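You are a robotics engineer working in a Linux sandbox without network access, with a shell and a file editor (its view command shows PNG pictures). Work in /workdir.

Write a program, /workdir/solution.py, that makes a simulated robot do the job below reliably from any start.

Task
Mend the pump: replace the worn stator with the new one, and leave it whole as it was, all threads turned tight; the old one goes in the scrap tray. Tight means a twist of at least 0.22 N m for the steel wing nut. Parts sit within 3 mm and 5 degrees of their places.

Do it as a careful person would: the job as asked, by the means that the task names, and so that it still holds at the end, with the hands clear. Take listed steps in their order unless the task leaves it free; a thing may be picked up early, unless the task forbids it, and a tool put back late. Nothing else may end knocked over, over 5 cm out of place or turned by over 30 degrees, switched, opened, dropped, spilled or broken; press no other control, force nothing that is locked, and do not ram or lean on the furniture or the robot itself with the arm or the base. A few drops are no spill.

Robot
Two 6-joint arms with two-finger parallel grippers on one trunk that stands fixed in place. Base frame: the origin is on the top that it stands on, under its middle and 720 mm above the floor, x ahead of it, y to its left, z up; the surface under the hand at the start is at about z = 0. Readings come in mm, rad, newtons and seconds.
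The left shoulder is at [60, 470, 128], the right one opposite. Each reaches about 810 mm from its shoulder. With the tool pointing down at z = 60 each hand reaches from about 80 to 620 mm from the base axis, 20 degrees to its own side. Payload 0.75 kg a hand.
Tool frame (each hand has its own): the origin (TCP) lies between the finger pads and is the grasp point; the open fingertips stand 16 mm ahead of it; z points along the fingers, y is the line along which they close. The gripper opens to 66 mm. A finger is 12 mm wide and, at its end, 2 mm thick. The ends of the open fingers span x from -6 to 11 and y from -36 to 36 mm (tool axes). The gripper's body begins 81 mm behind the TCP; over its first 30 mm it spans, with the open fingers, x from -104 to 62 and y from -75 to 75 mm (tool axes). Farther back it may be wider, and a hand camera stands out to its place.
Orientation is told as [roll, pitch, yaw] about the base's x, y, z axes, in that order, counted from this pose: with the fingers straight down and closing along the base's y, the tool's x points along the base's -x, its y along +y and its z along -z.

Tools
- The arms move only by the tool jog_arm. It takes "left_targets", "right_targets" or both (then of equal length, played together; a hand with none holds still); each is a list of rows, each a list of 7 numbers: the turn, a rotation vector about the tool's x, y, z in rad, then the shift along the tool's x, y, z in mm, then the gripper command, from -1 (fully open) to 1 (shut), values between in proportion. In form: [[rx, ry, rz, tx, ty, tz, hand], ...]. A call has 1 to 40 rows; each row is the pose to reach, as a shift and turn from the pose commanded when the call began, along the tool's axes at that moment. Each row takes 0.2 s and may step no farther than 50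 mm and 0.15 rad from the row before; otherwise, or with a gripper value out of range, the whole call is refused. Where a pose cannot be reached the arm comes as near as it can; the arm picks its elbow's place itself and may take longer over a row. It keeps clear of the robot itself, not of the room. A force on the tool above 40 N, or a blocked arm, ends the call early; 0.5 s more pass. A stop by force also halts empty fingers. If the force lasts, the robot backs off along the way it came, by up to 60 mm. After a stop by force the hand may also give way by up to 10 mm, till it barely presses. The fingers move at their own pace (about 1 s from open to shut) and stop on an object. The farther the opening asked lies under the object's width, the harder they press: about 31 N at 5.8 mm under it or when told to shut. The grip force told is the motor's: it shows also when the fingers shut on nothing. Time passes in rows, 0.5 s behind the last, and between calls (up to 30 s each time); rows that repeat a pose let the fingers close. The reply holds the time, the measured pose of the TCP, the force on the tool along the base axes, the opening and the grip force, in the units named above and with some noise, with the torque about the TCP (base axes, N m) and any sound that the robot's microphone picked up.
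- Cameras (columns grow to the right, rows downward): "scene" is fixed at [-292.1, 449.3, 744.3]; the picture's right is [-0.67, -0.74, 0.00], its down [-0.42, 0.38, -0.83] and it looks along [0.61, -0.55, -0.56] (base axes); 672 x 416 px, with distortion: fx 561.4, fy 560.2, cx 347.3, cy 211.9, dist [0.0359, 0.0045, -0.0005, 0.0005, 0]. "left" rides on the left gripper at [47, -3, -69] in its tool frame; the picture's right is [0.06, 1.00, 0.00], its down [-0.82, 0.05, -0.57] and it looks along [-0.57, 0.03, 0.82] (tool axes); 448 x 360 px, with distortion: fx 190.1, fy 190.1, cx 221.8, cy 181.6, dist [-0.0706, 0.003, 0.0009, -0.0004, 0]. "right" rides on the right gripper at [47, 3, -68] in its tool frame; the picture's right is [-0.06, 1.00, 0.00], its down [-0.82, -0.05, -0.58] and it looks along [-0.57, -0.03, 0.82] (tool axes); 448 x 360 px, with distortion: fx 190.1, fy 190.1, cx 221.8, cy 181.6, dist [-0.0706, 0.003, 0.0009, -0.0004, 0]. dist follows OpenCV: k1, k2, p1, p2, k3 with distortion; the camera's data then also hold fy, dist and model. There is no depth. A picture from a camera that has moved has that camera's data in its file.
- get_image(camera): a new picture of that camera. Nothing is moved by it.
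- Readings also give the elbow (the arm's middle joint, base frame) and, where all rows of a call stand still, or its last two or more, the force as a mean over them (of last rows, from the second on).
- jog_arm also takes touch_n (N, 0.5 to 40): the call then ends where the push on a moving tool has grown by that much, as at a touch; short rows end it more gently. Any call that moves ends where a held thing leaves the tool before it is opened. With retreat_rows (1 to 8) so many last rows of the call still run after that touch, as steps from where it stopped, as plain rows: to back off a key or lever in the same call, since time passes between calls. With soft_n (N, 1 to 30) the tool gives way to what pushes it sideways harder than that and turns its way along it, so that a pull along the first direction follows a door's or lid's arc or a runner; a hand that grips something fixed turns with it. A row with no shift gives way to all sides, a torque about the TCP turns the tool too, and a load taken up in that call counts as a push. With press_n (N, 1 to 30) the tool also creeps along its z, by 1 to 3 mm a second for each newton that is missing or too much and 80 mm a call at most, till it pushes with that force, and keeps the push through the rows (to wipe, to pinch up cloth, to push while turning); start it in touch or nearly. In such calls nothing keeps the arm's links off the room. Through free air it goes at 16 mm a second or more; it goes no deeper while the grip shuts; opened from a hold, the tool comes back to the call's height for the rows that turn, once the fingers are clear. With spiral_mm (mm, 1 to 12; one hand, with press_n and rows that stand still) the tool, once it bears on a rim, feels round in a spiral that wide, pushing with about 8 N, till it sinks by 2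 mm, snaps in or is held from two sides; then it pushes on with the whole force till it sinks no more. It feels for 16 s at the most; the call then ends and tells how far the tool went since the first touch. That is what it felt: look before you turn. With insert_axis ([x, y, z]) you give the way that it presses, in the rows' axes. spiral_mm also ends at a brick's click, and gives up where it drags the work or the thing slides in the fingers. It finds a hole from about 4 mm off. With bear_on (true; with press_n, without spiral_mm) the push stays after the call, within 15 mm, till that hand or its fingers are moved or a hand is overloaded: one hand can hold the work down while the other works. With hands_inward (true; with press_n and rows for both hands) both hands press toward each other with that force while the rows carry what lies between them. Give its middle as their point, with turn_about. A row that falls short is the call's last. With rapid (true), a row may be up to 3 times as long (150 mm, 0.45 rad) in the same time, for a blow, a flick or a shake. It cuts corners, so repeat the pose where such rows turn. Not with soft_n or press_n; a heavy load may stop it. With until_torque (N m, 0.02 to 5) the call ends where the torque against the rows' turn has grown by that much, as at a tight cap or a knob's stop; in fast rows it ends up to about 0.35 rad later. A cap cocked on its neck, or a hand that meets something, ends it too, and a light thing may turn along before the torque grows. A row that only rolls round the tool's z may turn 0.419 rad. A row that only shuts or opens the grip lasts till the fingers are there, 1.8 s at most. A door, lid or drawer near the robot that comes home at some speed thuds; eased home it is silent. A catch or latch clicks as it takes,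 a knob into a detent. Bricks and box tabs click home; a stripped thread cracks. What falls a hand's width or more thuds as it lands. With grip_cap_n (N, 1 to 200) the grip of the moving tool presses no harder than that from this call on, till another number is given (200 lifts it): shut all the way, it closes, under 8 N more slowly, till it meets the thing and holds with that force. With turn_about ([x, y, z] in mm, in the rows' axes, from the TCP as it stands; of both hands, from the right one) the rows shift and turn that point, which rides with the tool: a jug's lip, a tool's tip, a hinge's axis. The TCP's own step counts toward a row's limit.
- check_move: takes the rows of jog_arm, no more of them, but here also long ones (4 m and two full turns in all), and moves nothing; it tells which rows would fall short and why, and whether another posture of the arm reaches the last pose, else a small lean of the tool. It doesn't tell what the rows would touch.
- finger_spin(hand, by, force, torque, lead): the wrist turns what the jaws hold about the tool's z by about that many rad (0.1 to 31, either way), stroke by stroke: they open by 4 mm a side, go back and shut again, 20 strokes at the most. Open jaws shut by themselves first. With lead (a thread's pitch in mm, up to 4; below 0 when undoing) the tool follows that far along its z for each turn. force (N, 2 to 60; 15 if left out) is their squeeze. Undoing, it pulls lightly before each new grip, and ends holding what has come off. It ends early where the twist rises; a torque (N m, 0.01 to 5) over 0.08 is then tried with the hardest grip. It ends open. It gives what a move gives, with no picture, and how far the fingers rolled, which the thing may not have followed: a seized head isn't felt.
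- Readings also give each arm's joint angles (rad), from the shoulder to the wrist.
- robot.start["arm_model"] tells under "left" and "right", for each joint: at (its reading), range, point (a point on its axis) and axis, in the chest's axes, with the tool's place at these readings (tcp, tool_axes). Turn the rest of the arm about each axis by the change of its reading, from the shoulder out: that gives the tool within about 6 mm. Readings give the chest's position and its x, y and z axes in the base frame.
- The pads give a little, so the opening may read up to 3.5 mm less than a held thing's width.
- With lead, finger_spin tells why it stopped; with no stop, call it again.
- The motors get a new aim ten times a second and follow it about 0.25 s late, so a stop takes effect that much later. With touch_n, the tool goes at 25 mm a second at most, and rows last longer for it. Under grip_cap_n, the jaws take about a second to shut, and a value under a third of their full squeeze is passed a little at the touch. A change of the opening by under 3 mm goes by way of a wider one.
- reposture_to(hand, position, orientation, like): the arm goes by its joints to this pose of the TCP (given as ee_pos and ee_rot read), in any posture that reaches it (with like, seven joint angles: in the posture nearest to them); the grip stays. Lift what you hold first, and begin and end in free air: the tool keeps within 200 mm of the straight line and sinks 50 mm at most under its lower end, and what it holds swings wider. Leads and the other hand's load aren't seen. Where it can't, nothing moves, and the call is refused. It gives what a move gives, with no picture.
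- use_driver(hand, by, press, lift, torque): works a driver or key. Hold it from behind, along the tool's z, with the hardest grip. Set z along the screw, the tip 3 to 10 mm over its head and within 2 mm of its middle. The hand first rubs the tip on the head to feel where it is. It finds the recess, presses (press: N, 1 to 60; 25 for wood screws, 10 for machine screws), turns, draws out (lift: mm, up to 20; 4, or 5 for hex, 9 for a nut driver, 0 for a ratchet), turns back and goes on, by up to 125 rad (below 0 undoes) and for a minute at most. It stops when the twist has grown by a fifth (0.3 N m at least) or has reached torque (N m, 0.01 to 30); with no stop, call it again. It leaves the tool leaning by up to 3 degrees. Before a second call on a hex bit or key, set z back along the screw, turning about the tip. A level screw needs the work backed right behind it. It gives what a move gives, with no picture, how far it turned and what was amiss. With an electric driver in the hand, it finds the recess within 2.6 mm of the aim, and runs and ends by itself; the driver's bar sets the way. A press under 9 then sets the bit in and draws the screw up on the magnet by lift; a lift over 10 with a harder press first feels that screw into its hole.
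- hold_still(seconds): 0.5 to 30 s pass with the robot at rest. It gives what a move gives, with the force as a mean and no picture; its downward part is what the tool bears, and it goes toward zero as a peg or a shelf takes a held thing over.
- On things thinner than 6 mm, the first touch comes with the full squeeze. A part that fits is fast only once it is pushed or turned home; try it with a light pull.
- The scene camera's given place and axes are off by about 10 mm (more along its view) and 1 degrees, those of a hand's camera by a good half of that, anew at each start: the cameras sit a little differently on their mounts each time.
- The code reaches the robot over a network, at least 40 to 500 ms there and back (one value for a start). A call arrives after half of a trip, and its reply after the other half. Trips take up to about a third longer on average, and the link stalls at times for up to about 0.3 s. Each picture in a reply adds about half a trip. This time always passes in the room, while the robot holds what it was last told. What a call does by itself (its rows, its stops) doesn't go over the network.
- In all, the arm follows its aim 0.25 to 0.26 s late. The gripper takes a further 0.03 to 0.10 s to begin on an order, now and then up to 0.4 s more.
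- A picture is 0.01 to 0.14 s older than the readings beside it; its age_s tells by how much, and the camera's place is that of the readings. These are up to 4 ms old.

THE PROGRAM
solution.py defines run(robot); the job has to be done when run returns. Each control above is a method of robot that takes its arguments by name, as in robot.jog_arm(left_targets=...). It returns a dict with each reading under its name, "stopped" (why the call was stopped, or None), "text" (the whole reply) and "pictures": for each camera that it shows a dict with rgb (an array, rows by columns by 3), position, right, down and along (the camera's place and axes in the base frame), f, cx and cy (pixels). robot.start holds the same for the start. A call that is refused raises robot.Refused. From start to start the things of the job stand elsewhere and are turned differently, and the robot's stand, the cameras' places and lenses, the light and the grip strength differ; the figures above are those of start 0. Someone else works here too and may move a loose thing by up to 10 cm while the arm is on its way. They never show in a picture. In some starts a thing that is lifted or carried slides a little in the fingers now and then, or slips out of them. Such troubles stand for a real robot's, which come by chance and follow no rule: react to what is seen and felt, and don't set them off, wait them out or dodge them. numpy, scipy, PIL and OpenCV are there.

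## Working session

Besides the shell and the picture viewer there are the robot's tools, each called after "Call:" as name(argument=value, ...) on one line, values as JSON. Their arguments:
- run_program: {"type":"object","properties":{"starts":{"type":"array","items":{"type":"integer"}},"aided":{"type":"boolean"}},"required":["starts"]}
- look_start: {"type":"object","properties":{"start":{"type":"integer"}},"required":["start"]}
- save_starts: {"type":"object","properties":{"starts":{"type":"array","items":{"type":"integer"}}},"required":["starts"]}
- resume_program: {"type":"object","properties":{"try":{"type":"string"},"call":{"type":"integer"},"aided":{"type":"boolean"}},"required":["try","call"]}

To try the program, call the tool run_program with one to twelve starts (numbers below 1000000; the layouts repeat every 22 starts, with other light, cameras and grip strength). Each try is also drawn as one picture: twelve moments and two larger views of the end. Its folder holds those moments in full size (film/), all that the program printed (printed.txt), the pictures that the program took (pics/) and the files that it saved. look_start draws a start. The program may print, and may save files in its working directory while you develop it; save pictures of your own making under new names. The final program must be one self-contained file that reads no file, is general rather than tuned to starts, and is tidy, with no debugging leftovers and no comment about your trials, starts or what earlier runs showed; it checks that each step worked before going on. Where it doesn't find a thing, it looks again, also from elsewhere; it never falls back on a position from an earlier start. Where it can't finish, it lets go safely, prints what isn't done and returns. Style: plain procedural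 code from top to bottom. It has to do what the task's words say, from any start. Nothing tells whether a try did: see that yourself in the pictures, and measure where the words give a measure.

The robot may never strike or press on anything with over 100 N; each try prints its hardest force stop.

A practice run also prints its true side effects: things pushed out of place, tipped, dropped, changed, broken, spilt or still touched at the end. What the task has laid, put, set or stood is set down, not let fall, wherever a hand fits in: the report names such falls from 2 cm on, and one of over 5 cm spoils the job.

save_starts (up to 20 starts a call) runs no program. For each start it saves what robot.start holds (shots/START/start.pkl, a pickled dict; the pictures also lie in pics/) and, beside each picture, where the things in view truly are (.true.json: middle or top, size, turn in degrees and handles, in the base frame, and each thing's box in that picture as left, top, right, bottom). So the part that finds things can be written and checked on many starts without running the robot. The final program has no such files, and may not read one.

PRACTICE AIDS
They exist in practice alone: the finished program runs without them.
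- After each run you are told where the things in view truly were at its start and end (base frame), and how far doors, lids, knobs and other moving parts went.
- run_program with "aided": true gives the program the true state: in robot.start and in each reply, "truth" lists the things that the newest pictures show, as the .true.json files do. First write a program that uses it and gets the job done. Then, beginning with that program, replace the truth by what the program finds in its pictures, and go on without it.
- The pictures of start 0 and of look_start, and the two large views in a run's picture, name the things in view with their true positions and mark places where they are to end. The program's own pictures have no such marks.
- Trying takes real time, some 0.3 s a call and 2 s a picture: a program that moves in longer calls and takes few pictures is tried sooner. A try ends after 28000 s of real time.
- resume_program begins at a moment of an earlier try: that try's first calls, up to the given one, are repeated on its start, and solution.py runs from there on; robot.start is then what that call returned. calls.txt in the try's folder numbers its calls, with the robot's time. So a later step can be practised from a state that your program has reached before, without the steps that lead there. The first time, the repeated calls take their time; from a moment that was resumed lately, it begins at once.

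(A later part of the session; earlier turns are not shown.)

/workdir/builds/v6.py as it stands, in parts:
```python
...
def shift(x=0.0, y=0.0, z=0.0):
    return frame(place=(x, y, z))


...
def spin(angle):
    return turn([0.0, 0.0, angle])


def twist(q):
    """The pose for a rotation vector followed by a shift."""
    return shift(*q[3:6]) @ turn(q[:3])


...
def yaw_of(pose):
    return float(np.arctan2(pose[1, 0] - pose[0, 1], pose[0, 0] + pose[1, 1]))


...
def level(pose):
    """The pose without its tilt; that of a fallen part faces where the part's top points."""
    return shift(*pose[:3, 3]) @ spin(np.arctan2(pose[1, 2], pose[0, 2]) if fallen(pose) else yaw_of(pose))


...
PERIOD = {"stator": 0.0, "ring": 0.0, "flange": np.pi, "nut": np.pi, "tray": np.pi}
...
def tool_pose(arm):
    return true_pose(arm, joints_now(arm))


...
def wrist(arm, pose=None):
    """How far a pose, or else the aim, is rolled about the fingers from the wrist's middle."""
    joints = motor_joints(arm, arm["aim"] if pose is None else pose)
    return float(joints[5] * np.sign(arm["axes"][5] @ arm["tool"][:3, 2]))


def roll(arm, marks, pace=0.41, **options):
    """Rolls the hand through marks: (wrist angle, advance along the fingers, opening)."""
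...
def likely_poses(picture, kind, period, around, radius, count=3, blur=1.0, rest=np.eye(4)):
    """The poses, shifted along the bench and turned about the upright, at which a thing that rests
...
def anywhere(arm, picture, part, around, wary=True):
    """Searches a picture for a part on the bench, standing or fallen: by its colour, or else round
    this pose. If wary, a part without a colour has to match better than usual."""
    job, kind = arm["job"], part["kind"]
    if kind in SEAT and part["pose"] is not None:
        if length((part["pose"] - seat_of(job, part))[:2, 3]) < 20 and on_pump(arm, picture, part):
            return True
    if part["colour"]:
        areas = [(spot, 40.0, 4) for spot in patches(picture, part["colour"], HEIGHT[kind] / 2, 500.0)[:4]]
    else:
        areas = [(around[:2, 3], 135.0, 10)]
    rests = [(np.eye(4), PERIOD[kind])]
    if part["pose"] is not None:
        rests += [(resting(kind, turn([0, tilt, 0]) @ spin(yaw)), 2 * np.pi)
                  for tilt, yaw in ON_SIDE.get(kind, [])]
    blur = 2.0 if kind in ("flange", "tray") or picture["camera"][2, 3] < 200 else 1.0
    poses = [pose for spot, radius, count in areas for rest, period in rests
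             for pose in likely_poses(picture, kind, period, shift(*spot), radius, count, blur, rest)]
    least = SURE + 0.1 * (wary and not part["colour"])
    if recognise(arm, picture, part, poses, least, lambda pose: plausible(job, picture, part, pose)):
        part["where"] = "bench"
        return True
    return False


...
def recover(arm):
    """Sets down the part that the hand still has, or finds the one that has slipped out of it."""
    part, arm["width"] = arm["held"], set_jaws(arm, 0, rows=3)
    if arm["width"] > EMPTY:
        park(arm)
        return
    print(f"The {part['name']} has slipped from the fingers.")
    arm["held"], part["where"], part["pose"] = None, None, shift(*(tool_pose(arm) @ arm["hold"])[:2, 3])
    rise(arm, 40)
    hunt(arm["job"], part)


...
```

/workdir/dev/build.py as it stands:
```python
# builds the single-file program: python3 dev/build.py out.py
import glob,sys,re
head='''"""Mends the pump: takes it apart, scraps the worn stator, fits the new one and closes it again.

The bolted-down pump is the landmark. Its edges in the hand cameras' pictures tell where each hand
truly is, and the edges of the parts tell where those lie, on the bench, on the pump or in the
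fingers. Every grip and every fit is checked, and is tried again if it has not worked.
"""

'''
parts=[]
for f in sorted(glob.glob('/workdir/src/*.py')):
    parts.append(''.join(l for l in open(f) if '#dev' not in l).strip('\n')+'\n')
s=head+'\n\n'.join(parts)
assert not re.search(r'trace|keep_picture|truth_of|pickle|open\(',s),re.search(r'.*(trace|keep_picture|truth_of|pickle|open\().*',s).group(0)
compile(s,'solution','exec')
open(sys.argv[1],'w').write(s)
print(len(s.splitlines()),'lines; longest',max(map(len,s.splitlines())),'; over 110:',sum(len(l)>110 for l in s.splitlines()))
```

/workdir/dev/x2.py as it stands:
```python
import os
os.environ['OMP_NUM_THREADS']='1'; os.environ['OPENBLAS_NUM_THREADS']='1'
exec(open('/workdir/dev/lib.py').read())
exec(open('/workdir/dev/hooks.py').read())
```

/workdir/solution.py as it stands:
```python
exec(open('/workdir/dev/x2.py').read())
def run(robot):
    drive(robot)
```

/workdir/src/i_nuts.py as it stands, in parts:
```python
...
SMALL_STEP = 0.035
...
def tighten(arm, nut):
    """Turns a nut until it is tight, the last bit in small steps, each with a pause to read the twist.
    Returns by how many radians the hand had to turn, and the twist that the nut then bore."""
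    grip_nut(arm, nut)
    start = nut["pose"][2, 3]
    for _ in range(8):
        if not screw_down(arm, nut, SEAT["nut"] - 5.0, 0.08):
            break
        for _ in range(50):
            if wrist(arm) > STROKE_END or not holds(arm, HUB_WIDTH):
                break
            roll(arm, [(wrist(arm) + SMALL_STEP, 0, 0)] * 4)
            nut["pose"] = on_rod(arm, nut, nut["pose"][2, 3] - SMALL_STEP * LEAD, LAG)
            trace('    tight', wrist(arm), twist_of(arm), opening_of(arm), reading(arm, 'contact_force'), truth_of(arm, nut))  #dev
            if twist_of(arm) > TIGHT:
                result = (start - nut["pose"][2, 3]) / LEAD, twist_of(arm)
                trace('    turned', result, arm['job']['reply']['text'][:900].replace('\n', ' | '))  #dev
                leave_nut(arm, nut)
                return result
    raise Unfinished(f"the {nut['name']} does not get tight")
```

```bash
cd /workdir; cp builds/v5.py solution.py; grep -h -m1 "turned" runs/032_start155/trace.txt | cut -c1-900; for s in 148 155 156 157 158 159 160 161 162 163; do echo "== $s"; sed -n '/STEP 11/,$p' runs/032_start$s/trace.txt | awk '/ tight /{printf "%s@%s ", $3, $(NF-2)} / turned /{print "-> turned", $2}' | cut -c1-520; done
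```

```text
    turned [4.7 0.5] time_s: 1160.3 | left_ee_pos: [281.7, 15.2, 157.2] | left_ee_rot: [-0.017, 0.033, -2.447] | left_contact_force: [0.7, -1.7, -0.8] | left_mean force: [1.17, -1.98, 0.17] | left_wrist_torque: [-0.07, -0.07, 0.51] | left_opening: 13.6 | left_grip_force: 31.8 | left_joint angles: [1.127, 0.567, 0.0, 0.979, -0.028, 1.621, -1.321] | left_elbow: [150.8, 277.3, 350.0] | right_ee_pos: [227.3, -309.8, 300.7] | right_ee_rot: [-0.051, 0.009, 1.143] | right_contact_force: [0.1, 0.1, 0.2] | right_mean force: [0.09, -0.36, 0.21] | right_wrist_torque: [-0.02, 0.02, 0.0] | right_opening: 31.9 | right_grip_force: 0.0 | right_joint angles: [0.808, -0.398, 0.0, 1.724, -0.052, 1.806, -0.349] | right_elbow: [17.5, -518.9, 428.3] | left joints allow a turn about the tool's z of: [1.571, -4.363] | chest position: [0.1, 0.0, 128.0] | chest axes: [[1.0, 0.0, 0.0], [0.0, 1.0, 0.0], [0.0, 0.0, 
== 148
0.20@-95 0.23@-97 0.25@-99 0.24@-100 0.24@-102 0.33@-103 0.28@-105 0.28@-107 0.32@-109 0.36@-110 0.35@-112 0.34@-114 0.39@-116 0.40@-118 0.40@-119 0.44@-121 0.38@-123 0.35@-125 0.35@-127 0.34@-130 0.35@-131 0.36@-133 0.33@-135 0.39@-137 0.39@-139 0.44@-141 0.34@-143 0.41@-145 0.35@-147 0.40@-149 0.49@-151 -> turned [5.4
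0.04@74 0.10@72 0.03@71 0.12@69 0.17@67 0.10@66 0.14@64 0.13@62 0.18@60 0.19@59 0.18@57 0.19@55 0.16@53 0.15@51 0.16@49 0.21@47 0.19@45 0.23@44 0.23@42 0.28@40 0.26@38 0.26@36 0.29@34 0.30@32 0.35@31 0.33@29 0.33@27 0.34@25 0.34@23 0.35@21 0.33@19 0.38@17 0.41@15 0.40@14 0.36@12 0.43@10 0.41@8 0.44@6 0.44@4 0.44@2 0.50@0 -> turned [1.9
0.26@-150 0.36@-151 0.65@-151 -> turned [0.6
0.16@1 0.24@1 0.18@0 0.17@0 0.22@0 0.32@-1 0.45@-2 0.45@-4 0.42@-6 0.43@-8 0.39@-10 0.44@-12 0.46@-14 -> turned [0.9
0.15@-150 0.18@-150 0.17@-150 0.21@-150 0.24@-150 0.48@-150 -> turned [0.7
0.22@-15 0.31@-15 0.39@-16 0.48@-17 -> turned [0.6
== 155
0.18@-98 0.20@-100 0.21@-102 0.18@-103 0.10@-104 0.08@-104 0.10@-104 0.02@-104 0.06@-104 0.07@-104 0.10@-104 0.17@-105 0.24@-106 0.20@-107 0.28@-109 0.31@-111 0.36@-113 0.35@-114 0.40@-116 0.44@-118 0.44@-120 0.45@-122 0.51@-123 -> turned [4.7
0.15@24 0.12@23 0.19@21 0.21@20 0.23@18 0.18@16 0.20@14 0.21@12 0.21@10 0.20@8 0.26@6 0.25@5 0.27@3 0.28@0 0.31@-1 0.32@-3 0.38@-5 0.36@-7 0.32@-8 0.33@-11 0.31@-12 0.35@-15 0.34@-16 0.38@-18 0.39@-20 0.37@-22 0.39@-24 0.44@-26 0.41@-27 0.38@-29 0.47@-31 -> turned [2.3
0.27@-122 0.25@-122 0.28@-122 0.37@-122 0.47@-123 -> turned [0.7
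0.28@-32 0.22@-32 0.27@-32 0.24@-32 0.32@-33 0.42@-33 0.46@-35 -> turned [0.7
== 156
0.18@-90 0.20@-91 0.21@-93 0.25@-94 0.25@-96 0.27@-98 0.27@-99 0.24@-101 0.26@-103 0.26@-105 0.25@-106 0.30@-108 0.40@-110 0.40@-111 0.38@-113 0.41@-115 0.45@-116 0.45@-118 0.54@-120 -> turned [4.8
0.16@40 0.10@39 0.11@37 0.10@35 0.13@33 0.13@31 0.18@30 0.13@27 0.13@25 0.16@23 0.23@22 0.24@20 0.19@18 0.22@16 0.21@14 0.24@12 0.22@10 0.23@8 0.23@6 0.23@4 0.27@3 0.27@1 0.27@-1 0.24@-3 0.27@-5 0.23@-6 0.32@-8 0.30@-10 0.29@-12 0.29@-14 0.28@-16 0.33@-18 0.32@-20 0.36@-22 0.35@-24 0.39@-25 0.35@-28 0.37@-30 0.37@-31 0.33@-33 0.40@-35 0.40@-37 0.39@-39 0.45@-41 0.45@-43 0.44@-45 0.49@-47 -> turned [2.3
0.25@-119 0.29@-119 0.29@-119 0.31@-119 0.38@-119 0.44@-119 0.79@-120 -> turned [0.7
0.29@-48 0.36@-48 0.44@-49 0.48@-50 -> turned [0.6
== 157
0.18@-98 0.21@-100 0.20@-102 0.26@-103 0.28@-105 0.24@-107 0.29@-108 0.32@-110 0.32@-112 0.39@-113 0.42@-115 0.41@-117 0.43@-119 0.46@-120 -> turned [4.9
0.16@53 0.15@52 0.15@50 0.15@49 0.17@47 0.19@45 0.19@43 0.21@41 0.18@39 0.23@37 0.21@35 0.21@33 0.23@31 0.23@30 0.24@27 0.25@26 0.22@24 0.21@22 0.26@20 0.26@18 0.24@16 0.29@15 0.32@12 0.34@11 0.24@9 0.26@7 0.28@5 0.33@3 0.27@1 0.29@-1 0.31@-3 0.38@-5 0.33@-7 0.36@-8 0.32@-10 0.37@-12 0.37@-14 0.36@-16 0.40@-18 0.42@-20 0.44@-22 0.42@-24 0.48@-26 -> turned [2.3
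0.32@-120 0.50@-120 -> turned [0.5
0.27@-26 0.26@-26 0.30@-27 0.40@-27 0.41@-28 0.48@-29 -> turned [0.7
== 158
0.19@-100 0.16@-101 0.19@-102 0.24@-104 0.22@-106 0.26@-108 0.23@-109 0.24@-111 0.26@-113 0.24@-114 0.32@-116 0.34@-118 0.32@-120 0.38@-121 0.34@-123 0.40@-125 0.42@-127 0.43@-129 0.50@-130 -> turned [5.0
0.16@45 0.18@43 0.18@41 0.23@39 0.23@37 0.18@36 0.21@34 0.24@32 0.21@30 0.23@28 0.24@26 0.24@24 0.25@22 0.26@20 0.27@19 0.28@17 0.28@15 0.28@13 0.27@11 0.31@9 0.31@7 0.29@5 0.39@3 0.34@1 0.34@-1 0.38@-3 0.33@-4 0.34@-6 0.38@-8 0.36@-10 0.41@-12 0.44@-14 0.42@-16 0.42@-18 0.42@-20 0.50@-22 -> turned [2.1
0.35@-130 0.51@-130 -> turned [0.5
0.23@-23 0.29@-23 0.38@-24 0.43@-26 0.48@-27 -> turned [0.6
== 159
0.22@-97 0.19@-99 0.27@-100 0.26@-102 0.29@-104 0.28@-106 0.24@-107 0.34@-109 0.34@-111 0.33@-112 0.40@-114 0.42@-116 0.49@-117 -> turned [4.2
0.13@41 0.17@40 0.17@38 0.16@37 0.17@35 0.19@33 0.20@31 0.20@29 0.16@27 0.20@25 0.19@23 0.21@21 0.19@20 0.18@18 0.19@16 0.24@14 0.23@12 0.27@10 0.31@8 0.36@6 0.31@5 0.34@3 0.33@0 0.34@-1 0.35@-3 0.32@-5 0.31@-7 0.37@-9 0.30@-11 0.35@-13 0.37@-15 0.43@-16 0.37@-18 0.42@-20 0.36@-22 0.39@-24 0.43@-26 0.45@-28 0.41@-30 0.40@-31 0.42@-33 0.47@-35 -> turned [2.5
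0.35@-116 0.46@-117 -> turned [0.5
0.31@-36 0.34@-37 0.43@-37 0.47@-39 -> turned [0.6
== 160
0.16@82 0.20@81 0.23@79 0.25@78 0.27@76 0.31@74 0.28@72 0.25@71 0.29@69 0.37@67 0.35@65 0.32@64 0.34@62 0.37@60 0.38@58 0.43@57 0.49@55 -> turned [4.9
0.15@46 0.16@44 0.13@42 0.19@40 0.15@39 0.19@37 0.16@35 0.20@33 0.18@31 0.15@29 0.16@27 0.19@26 0.21@23 0.24@22 0.26@20 0.28@18 0.30@16 0.28@14 0.29@12 0.27@10 0.30@8 0.24@6 0.29@4 0.34@2 0.33@0 0.26@-2 0.34@-4 0.31@-6 0.31@-7 0.30@-10 0.33@-11 0.33@-13 0.32@-15 0.38@-17 0.33@-19 0.38@-21 0.39@-23 0.40@-25 0.44@-27 0.44@-28 0.44@-30 0.50@-32 -> turned [2.3
0.36@56 0.56@56 -> turned [0.6
0.25@-33 0.25@-33 0.30@-33 0.28@-33 0.38@-34 0.41@-34 0.50@-36 -> turned [0.7
== 161
0.15@-101 0.20@-102 0.25@-103 0.23@-105 0.26@-107 0.26@-109 0.33@-110 0.32@-112 0.34@-114 0.33@-115 0.36@-117 0.36@-118 0.42@-120 0.42@-122 0.41@-123 0.42@-125 0.49@-127 -> turned [5.0
0.13@62 0.15@60 0.20@58 0.22@56 0.24@54 0.22@53 0.25@50 0.24@48 0.28@47 0.23@45 0.23@43 0.25@41 0.27@39 0.26@37 0.26@35 0.25@33 0.27@31 0.31@29 0.34@27 0.28@26 0.27@24 0.37@22 0.30@20 0.37@18 0.40@16 0.31@14 0.36@12 0.35@10 0.35@8 0.44@7 0.39@5 0.41@3 0.36@1 0.50@-1 -> turned [1.9
0.30@-126 0.48@-126 -> turned [0.5
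0.25@-1 0.37@-2 0.38@-3 0.45@-5 0.39@-7 0.54@-8 -> turned [0.6
== 162
0.18@-101 0.22@-102 0.27@-104 0.28@-106 0.26@-107 0.29@-109 0.32@-111 0.34@-112 0.29@-114 0.39@-116 0.46@-118 -> turned [4.8
0.15@31 0.20@30 0.15@28 0.16@26 0.22@24 0.25@22 0.17@20 0.23@18 0.19@16 0.21@14 0.24@12 0.22@11 0.22@8 0.21@7 0.20@5 0.29@3 0.29@1 0.29@-1 0.33@-3 0.32@-5 0.35@-7 0.32@-8 0.34@-10 0.36@-12 0.31@-14 0.30@-16 0.32@-18 0.33@-20 0.36@-22 0.38@-24 0.39@-26 0.37@-28 0.36@-29 0.33@-31 0.41@-33 0.42@-35 0.39@-37 0.45@-39 0.44@-41 0.43@-42 0.46@-44 -> turned [2.5
0.29@-117 0.40@-117 0.65@-118 -> turned [0.6
0.31@-45 0.38@-45 0.47@-47 -> turned [0.6
== 163
0.18@-95 0.20@-96 0.20@-98 0.25@-99 0.28@-101 0.29@-103 0.28@-105 0.25@-107 0.32@-108 0.32@-111 0.29@-112 0.34@-114 0.32@-116 0.33@-118 0.33@-120 0.36@-122 0.35@-124 0.40@-126 0.40@-128 0.42@-130 0.37@-132 0.60@-134 -> turned [5.1
0.15@74 0.10@73 0.11@71 0.19@69 0.18@67 0.13@65 0.11@63 0.11@61 0.13@59 0.12@57 0.14@56 0.12@54 0.16@52 0.23@50 0.14@48 0.17@46 0.19@44 0.23@43 0.21@41 0.21@39 0.27@37 0.23@35 0.26@33 0.23@31 0.26@29 0.25@27 0.24@25 0.25@23 0.27@21 0.27@20 0.29@17 0.27@16 0.28@14 0.32@12 0.33@10 0.35@8 0.33@6 0.41@5 0.35@2 0.46@1 -> turned [2.0
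0.20@-131 0.17@-131 0.13@-131 0.19@-131 0.29@-131 0.53@-131 -> turned [0.7
0.22@0 0.29@0 0.35@-1 0.42@-3 0.40@-5 0.45@-7 0.44@-8 0.43@-10 0.46@-12 -> turned [0.8
```

```bash
cd /workdir && for s in 155 156 157; do echo == $s; grep -E "STEP (3|8) |grasp outlet|parking|seated|set_down.*flange|recognise outlet" runs/032_start$s/trace.txt | cut -c1-200; done; grep -n "PERIOD =" -B3 -A3 builds/v6.py; grep -n "def flange" -A22 builds/v6.py
```

```text
== 155
    parking [358.6 103.9 0.0] [31.3 0.0] wrist [1.1 -0.3]
    parking [147.5 -116.8 0.0] [-178.7 0.0] wrist [0.9 -0.6]
STEP 3 transfer outlet flange time 345.50
    grasp outlet flange right [0.0 0.0 0.0] room 24.00 wrist [1.5 1.1]
    recognise outlet flange 1 0.83 [277.9 -42.0 127.7] [1.9 0.2]
    recognise outlet flange 1 0.77 [277.9 -42.0 127.7] [2.0 0.1]
    parking [173.6 -212.3 0.0] [91.3 0.0] wrist [0.9 -0.4]
    recognise outlet flange 1 0.83 [175.9 -212.0 -0.3] [91.2 0.2]
   after set_down True outlet flange [175.9 -212.0 -0.3] 0.00 T[170, -219] foot 0 yaw 0 tilt 0
    parking [144.8 3.2 0.0] [31.3 0.0] wrist [1.1 -0.2]
    seated [0.3 -0.1 -0.2] T[278, -50] foot 44 yaw -67 tilt 0
    seated [0.1 -0.1 -0.1] T[277, -51] foot 116 yaw -89 tilt 0
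STEP 8 transfer outlet flange time 660.90
    grasp outlet flange right [0.0 0.0 0.0] room 26.66 wrist [0.9 -0.4]
    recognise outlet flange 1 0.00 [175.9 -212.0 -0.3] [91.2 0.0]
    recognise outlet flange 3 0.07 [169.9 -199.6 -0.2] [12.5 0.0]
    recognise outlet flange 30 0.59 [311.4 -275.2 0.0] [-14.8 0.1]
    recognise outlet flange 30 0.85 [175.0 -301.9 0.1] [-70.8 0.3]
    grasp outlet flange right [180.0 -9.7 0.0] room 70.09 wrist [1.0 -0.7]
    recognise outlet flange 1 0.89 [175.3 -301.7 0.1] [-70.8 0.2]
    recognise outlet flange 1 0.90 [175.4 -301.3 -0.1] [-70.8 0.4]
    parking [173.6 -212.3 0.0] [-88.7 0.0] wrist [1.1 -0.3]
    recognise outlet flange 1 0.89 [175.0 -212.4 0.4] [-88.9 0.5]
   after set_down True outlet flange [175.0 -212.4 0.4] 0.00 T[170, -218] foot 0 yaw 0 tilt 0
    grasp outlet flange right [180.0 0.0 0.0] room 27.29 wrist [0.9 -0.4]
    recognise outlet flange 1 0.84 [175.3 -211.6 -0.2] [-88.7 0.2]
    recognise outlet flange 1 0.79 [174.8 -212.0 0.3] [-88.9 0.5]
    recognise outlet flange 1 0.86 [277.8 -41.9 127.6] [1.2 0.3]
    seated [-0.0 -0.0 -0.4] T[277, -51] foot 128 yaw 90 tilt 0
== 156
    parking [355.7 100.0 0.0] [31.8 0.0] wrist [1.1 -0.3]
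    parking [146.6 -122.7 0.0] [-178.2 0.0] wrist [0.9 -0.6]
STEP 3 transfer outlet flange time 341.10
    grasp outlet flange right [0.0 0.0 0.0] room 24.00 wrist [1.5 1.1]
    recognise outlet flange 1 0.79 [276.3 -46.6 127.8] [1.8 0.2]
    recognise outlet flange 1 0.78 [276.2 -46.6 127.7] [1.8 0.2]
    parking [410.1 -102.4 0.0] [1.8 0.0] wrist [1.2 0.8]
    recognise outlet flange 1 0.79 [410.9 -103.8 -1.1] [1.7 0.2]
   after set_down True outlet flange [410.9 -103.8 -1.1] 0.00 T[411, -111] foot 0 yaw -90 tilt 0
    parking [142.8 -2.8 0.0] [31.8 0.0] wrist [1.1 -0.2]
    seated [0.4 0.1 -0.0] T[278, -50] foot 44 yaw -84 tilt 0
    seated [0.1 0.1 -0.2] T[277, -50] foot 116 yaw -90 tilt 0
STEP 8 transfer outlet flange time 647.50
    grasp outlet flange right [0.0 0.0 0.0] room 39.74 wrist [1.2 0.8]
    recognise outlet flange 1 0.82 [410.8 -103.7 -1.2] [1.7 0.2]
    recognise outlet flange 1 0.79 [410.1 -103.7 -1.3] [1.6 0.3]
    recognise outlet flange 1 0.82 [276.2 -46.5 127.9] [1.8 0.3]
    seated [-0.1 0.1 -0.1] T[277, -49] foot 128 yaw -90 tilt 0
== 157
    parking [370.5 137.6 0.0] [30.5 0.0] wrist [1.1 -0.2]
    parking [168.7 -116.1 0.0] [-149.5 0.0] wrist [0.9 -1.2]
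STEP 3 transfer outlet flange time 333.90
    grasp outlet flange right [0.0 0.0 0.0] room 24.00 wrist [1.7 1.1]
    recognise outlet flange 1 0.80 [275.6 4.9 127.9] [0.5 0.2]
    recognise outlet flange 1 0.81 [275.6 4.9 127.8] [0.5 0.1]
    parking [408.3 -66.1 0.0] [0.5 0.0] wrist [1.3 0.9]
    recognise outlet flange 1 0.80 [406.9 -65.3 0.2] [0.4 0.0]
   after set_down True outlet flange [406.9 -65.3 0.2] 0.00 T[407, -72] foot 0 yaw -90 tilt 0
    parking [143.3 51.7 0.0] [30.5 0.0] wrist [1.3 -0.2]
    seated [-0.5 -0.2 -0.2] T[276, -1] foot 44 yaw -105 tilt 0
    seated [-0.1 -0.2 0.2] T[277, -1] foot 116 yaw -96 tilt 0
STEP 8 transfer outlet flange time 648.90
    grasp outlet flange right [0.0 0.0 0.0] room 38.09 wrist [1.3 0.9]
    recognise outlet flange 1 0.81 [407.2 -64.9 0.3] [0.4 0.1]
    recognise outlet flange 1 0.78 [406.9 -65.0 0.4] [0.4 0.2]
    recognise outlet flange 1 0.83 [275.6 4.8 127.8] [0.6 0.3]
    seated [-0.1 -0.1 -0.2] T[277, -1] foot 128 yaw -90 tilt 0
282-          "flange": flange_shape(), "nut": nut_shape(), "tray": tray_shape()}
283-
284-# The turn after which a thing looks the same (0: round), and its height.
285:PERIOD = {"stator": 0.0, "ring": 0.0, "flange": np.pi, "nut": np.pi, "tray": np.pi}
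286-HEIGHT = {"stator": 72.0, "ring": 12.0, "flange": 51.0, "nut": 23.0, "tray": 40.0}
287-
288-# The ways that a part can lie on its side: the tilt of its axis, and its turn about that axis.
215:def flange_shape():
216-    plate = lozenge([(26.0, 4.3), (9.5, 71.4), (4.3, 75.7)])
217-    runs = [2, 20, 3, 20, 2, 3] * 2
218-    return shape([outline(plate, 0.3, runs), outline(plate, 12, runs), circle(15.9, 12, 24),
219-                  circle(15.9, 50, 32), circle(10.9, 51.2, 24)]
220-                 + [circle(4.7, 12, 16, 0, y) for y in (-ROD_Y, ROD_Y)],
221-                 [(0, 0, 15.9, 14, 34, 8)], [prism(plate, 0.3, 12), drum(15.9, 12, 50)])
222-
223-
224-def tray_shape():
225-    rim, floor, runs = rectangle(78.3, 64.0), rectangle(73.3, 58.5), [20, 26] * 2
226-    walls = [rectangle(1, 64) + [x, 0] for x in (-77, 77)]
227-    walls += [rectangle(78, 1) + [0, y] for y in (-62.5, 62.5)]
228-    return shape([outline(rim, 38, runs), outline(rim, 0.5, runs), outline(floor, 4, runs)], [],
229-                 [prism(wall, 0, 38) for wall in walls] + [prism(floor, 0, 4)])
230-
231-
232-def nut_shape():
233-    wing = np.array([[8.9, 4.0], [19.9, 13.5], [19.9, 20.4], [17.1, 22.6], [11.0, 22.6], [6.3, 11.35]])
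234-    edges = [circle(7.95, 11.35, 24), circle(7.95, 0, 20), circle(4.24, 11.35, 12)]
235-    solids = [drum(7.95, 0, 11.35, sides=12)]
236-    for side in (0, np.pi):
237-        upright = spin(side) @ frame([[0, 0, 1], [1, 0, 0], [0, 1, 0]])
```

```bash
cd /workdir && grep -n "def level" -A10 builds/v6.py; grep -n "def yaw_of" -A4 builds/v6.py; python3 - <<'EOF'
def sub(p,a,b):
    s=open(p).read(); assert s.count(a)==1,(p,a,s.count(a)); open(p,'w').write(s.replace(a,b))
sub('src/i_nuts.py','roll(arm, [(wrist(arm) + SMALL_STEP, 0, 0)] * 4)','roll(arm, [(wrist(arm) + SMALL_STEP, 0, 0)] * 2)')
sub('src/i_nuts.py','''    """Turns a nut until it is tight, the last bit in small steps, each with a pause to read the twist.
    Returns by how many radians the hand had to turn, and the twist that the nut then bore."""''',
'''    """Turns a nut until it is tight, the last bit in small steps. Returns by how many radians the
    hand had to turn, and the twist that the nut then bore."""''')
sub('src/i_nuts.py','roll(arm, [(wrist(arm) + SMALL_STEP, 0, 0)] * 2)','roll(arm, [(wrist(arm) + SMALL_STEP, 0, 0)])')
sub('src/i_nuts.py',"result, arm['job']['reply']['text'][:900].replace('\\n', ' | '))","result)")
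sub('src/f2_see.py','''    this pose. If wary, a part without a colour has to match better than usual."""''',
'''    this pose. It is taken to have turned as little as its looks allow. If wary, a part without a
    colour has to match better than usual."""''')
sub('src/f2_see.py','''    rests = [(np.eye(4), PERIOD[kind])]
    if part["pose"] is not None:
''','''    rests, turned = [(np.eye(4), PERIOD[kind])], np.eye(4)
    if part["pose"] is not None:
        turned = spin(yaw_of(level(part["pose"])))
''')
sub('src/f2_see.py','''    poses = [pose for spot, radius, count in areas for rest, period in rests
             for pose in likely_poses(picture, kind, period, shift(*spot), radius, count, blur, rest)]''',
'''    poses = [pose for spot, radius, count in areas for rest, period in rests for pose in
             likely_poses(picture, kind, period, shift(*spot) @ turned, radius, count, blur, rest)]''')
sub('src/h_handle.py','''    arm["held"], part["where"], part["pose"] = None, None, shift(*(tool_pose(arm) @ arm["hold"])[:2, 3])
''','''    last = level(tool_pose(arm) @ arm["hold"])
    arm["held"], part["where"], part["pose"] = None, None, shift(z=-last[2, 3]) @ last
''')
EOF
python3 dev/build.py builds/v6.py && diff builds/v5.py builds/v6.py; python3 dev/lint.py builds/v6.py 2>&1 | tail -5; grep -n "^def fallen" -A5 builds/v6.py; head -30 dev/t_any3.py
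```

```text
63:def level(pose):
64-    """The pose without its tilt; that of a fallen part faces where the part's top points."""
65-    return shift(*pose[:3, 3]) @ spin(np.arctan2(pose[1, 2], pose[0, 2]) if fallen(pose) else yaw_of(pose))
66-
67-
68-def length(vector):
69-    return float(np.linalg.norm(vector))
70-
71-
72-def wrap(angle, period=2 * np.pi):
73-    return (angle + period / 2) % period - period / 2
55:def yaw_of(pose):
56-    return float(np.arctan2(pose[1, 0] - pose[0, 1], pose[0, 0] + pose[1, 1]))
57-
58-
59-def fallen(pose):
2044 lines; longest 110 ; over 110: 0
1111c1111,1112
<     this pose. If wary, a part without a colour has to match better than usual."""
---
>     this pose. It is taken to have turned as little as its looks allow. If wary, a part without a
>     colour has to match better than usual."""
1120c1121
<     rests = [(np.eye(4), PERIOD[kind])]
---
>     rests, turned = [(np.eye(4), PERIOD[kind])], np.eye(4)
1121a1123
>         turned = spin(yaw_of(level(part["pose"])))
1125,1126c1127,1128
<     poses = [pose for spot, radius, count in areas for rest, period in rests
<              for pose in likely_poses(picture, kind, period, shift(*spot), radius, count, blur, rest)]
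---
>     poses = [pose for spot, radius, count in areas for rest, period in rests for pose in
>              likely_poses(picture, kind, period, shift(*spot) @ turned, radius, count, blur, rest)]
1718c1720,1721
<     arm["held"], part["where"], part["pose"] = None, None, shift(*(tool_pose(arm) @ arm["hold"])[:2, 3])
---
>     last = level(tool_pose(arm) @ arm["hold"])
>     arm["held"], part["where"], part["pose"] = None, None, shift(z=-last[2, 3]) @ last
1730a1734
> SMALL_STEP = 0.035
1850c1854,1855
<     """Turns a nut until it is tight. Returns by how many radians the hand had to turn."""
---
>     """Turns a nut until it is tight, the last bit in small steps. Returns by how many radians the
>     hand had to turn, and the twist that the nut then bore."""
1856c1861,1865
<         for _ in range(6):
---
>         for _ in range(50):
>             if wrist(arm) > STROKE_END or not holds(arm, HUB_WIDTH):
>                 break
>             roll(arm, [(wrist(arm) + SMALL_STEP, 0, 0)])
>             nut["pose"] = on_rod(arm, nut, nut["pose"][2, 3] - SMALL_STEP * LEAD, LAG)
1858c1867
<                 turned = (start - nut["pose"][2, 3]) / LEAD
---
>                 result = (start - nut["pose"][2, 3]) / LEAD, twist_of(arm)
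1860,1861c1869
<                 return turned
<             roll(arm, [(wrist(arm) + 0.035, 0, 0)])
---
>                 return result
1961,1963c1969,1973
<     """Tightens the nuts by turns, until one is found to have stayed tight."""
<     for count, nut in enumerate(nuts * 4):
<         if tighten(nut_arm(job, nut), nut) < LAG + 0.35 and count > 1:
---
>     """Tightens the nuts by turns, until a new grip has found each of them still tight."""
>     for count in range(5):
>         turns, borne = zip(*[tighten(nut_arm(job, nut), nut) for nut in nuts])
>         if count > 0 and max(turns) < LAG + 0.45:
>             print(f"The wing nuts bear a twist of {borne[0]:.2f} and {borne[1]:.2f} N m.")
unused top ['run']
59:def fallen(pose):
60-    return pose[2, 2] < 0.78
61-
62-
63-def level(pose):
64-    """The pose without its tilt; that of a fallen part faces where the part's top points."""
# anywhere() on stored looks with truth: t_any3.py
import os; os.environ['OPENBLAS_NUM_THREADS']='1'
exec(open('/workdir/dev/lib.py').read())
import time
from multiprocessing import Pool
LAST=[0]
def trace(*a):
    if 'recognise' in a[0]: LAST[:]=[a[3]]
CASES={'a':('027_start118','new',613,2000,(142,75)),'b':('027_start121','left nut',886,1200,(186,21)),'c':('028_start130','worn',539,660,(385,213)),'d':('028_start133','left nut',178,800,(438,157)),
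 'e':('028_start134','worn',434,900,(349,-313)),'f':('028_start130','left nut',539,660,(270,200)),'g':('028_start127','flange',334,420,(115,-328)),'h':('028_start126','worn',400,700,(717,141)),
 'i':('029_start126','worn',484,700,(378,-42)),'j':('029_start130','worn',480,550,(479,205)),'k':('029_start135','worn',472,800,(450,538)),'l':('029_start134','worn',438,460,(312,-262)),'m':('029_start137','worn',493,540,(233,-416))}
def work(a):
    c,k=a; run,key,t0,t1,true=CASES[c]; d='/workdir/runs/'+run
    e=PLS[c][k]; job=pickle.load(open(d+'/state_1.pkl','rb')); good=PLS[c][0]
    job['parts']={n:dict(p,not_at=[]) for n,p in e['parts'].items()}
    job['parts']['worn']['colour']='rust'
    if key!='new': job['parts']['new'].update(pose=shift(*NEW[c]),where='bench')
    arm=dict(job['arms'][e['hand']=='right'],job=job,mount=e['mount'],hold=e['hold'],held=None)
    pic=dict(e['pic']); p=job['parts'][key]; p['where']=None; p['pose']=shift(0,0,0)
    vis=shown(pic,carry(inverse(pic['camera']),[[*true,10]]))[0]; dist=length(pic['camera'][:3,3]-[*true,0])
    around=shift(*true)@shift(30,-40) if vis and dist<420 else shift(*on_plane(pic,pic['camera'],[[224,130]],0)[0])
    t=time.time(); ok=anywhere(arm,pic,p,around); m=middle_of(p['kind'],p['pose'])
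    return c,k,bool(vis),int(dist),ok,round(LAST[0],2),(int(length(m[:2]-true)),int(np.degrees(np.arccos(min(1,p['pose'][2,2])))),m[:2].astype(int).tolist()) if ok else None,round(time.time()-t,1)
PLS={c:pickle.load(open(f'/workdir/runs/{v[0]}/pl.pkl','rb')) for c,v in CASES.items() if c in sys.argv[1]}
NEW={'b':(277,-50,44),'c':(168,158),'f':(168,158),'d':(244,181),'e':(165,153),'g':(202,159),'h':(337,147),'i':(337,147),'j':(168,158),'k':(214,215),'l':(167,153),'m':(313,222)}
if __name__=='__main__':
    jobs=[(c,k) for c in PLS for k,e in enumerate(PLS[c]) if CASES[c][2]<=e['t']<=CASES[c][3]]
    res=Pool(2).map(work,jobs,1)
    for c in PLS:
        r=[x for x in res if x[0]==c]; tp=[x for x in r if x[4] and x[6][0]<25]
```

```bash
cd /workdir && python3 dev/build.py solution.py && cmp solution.py builds/v6.py && cp -r src builds/src_v6 && grep -cE "#dev|trace\(|open\(|pickle" solution.py; python3 -m py_compile solution.py
```

```text
2044 lines; longest 110 ; over 110: 0
0
```

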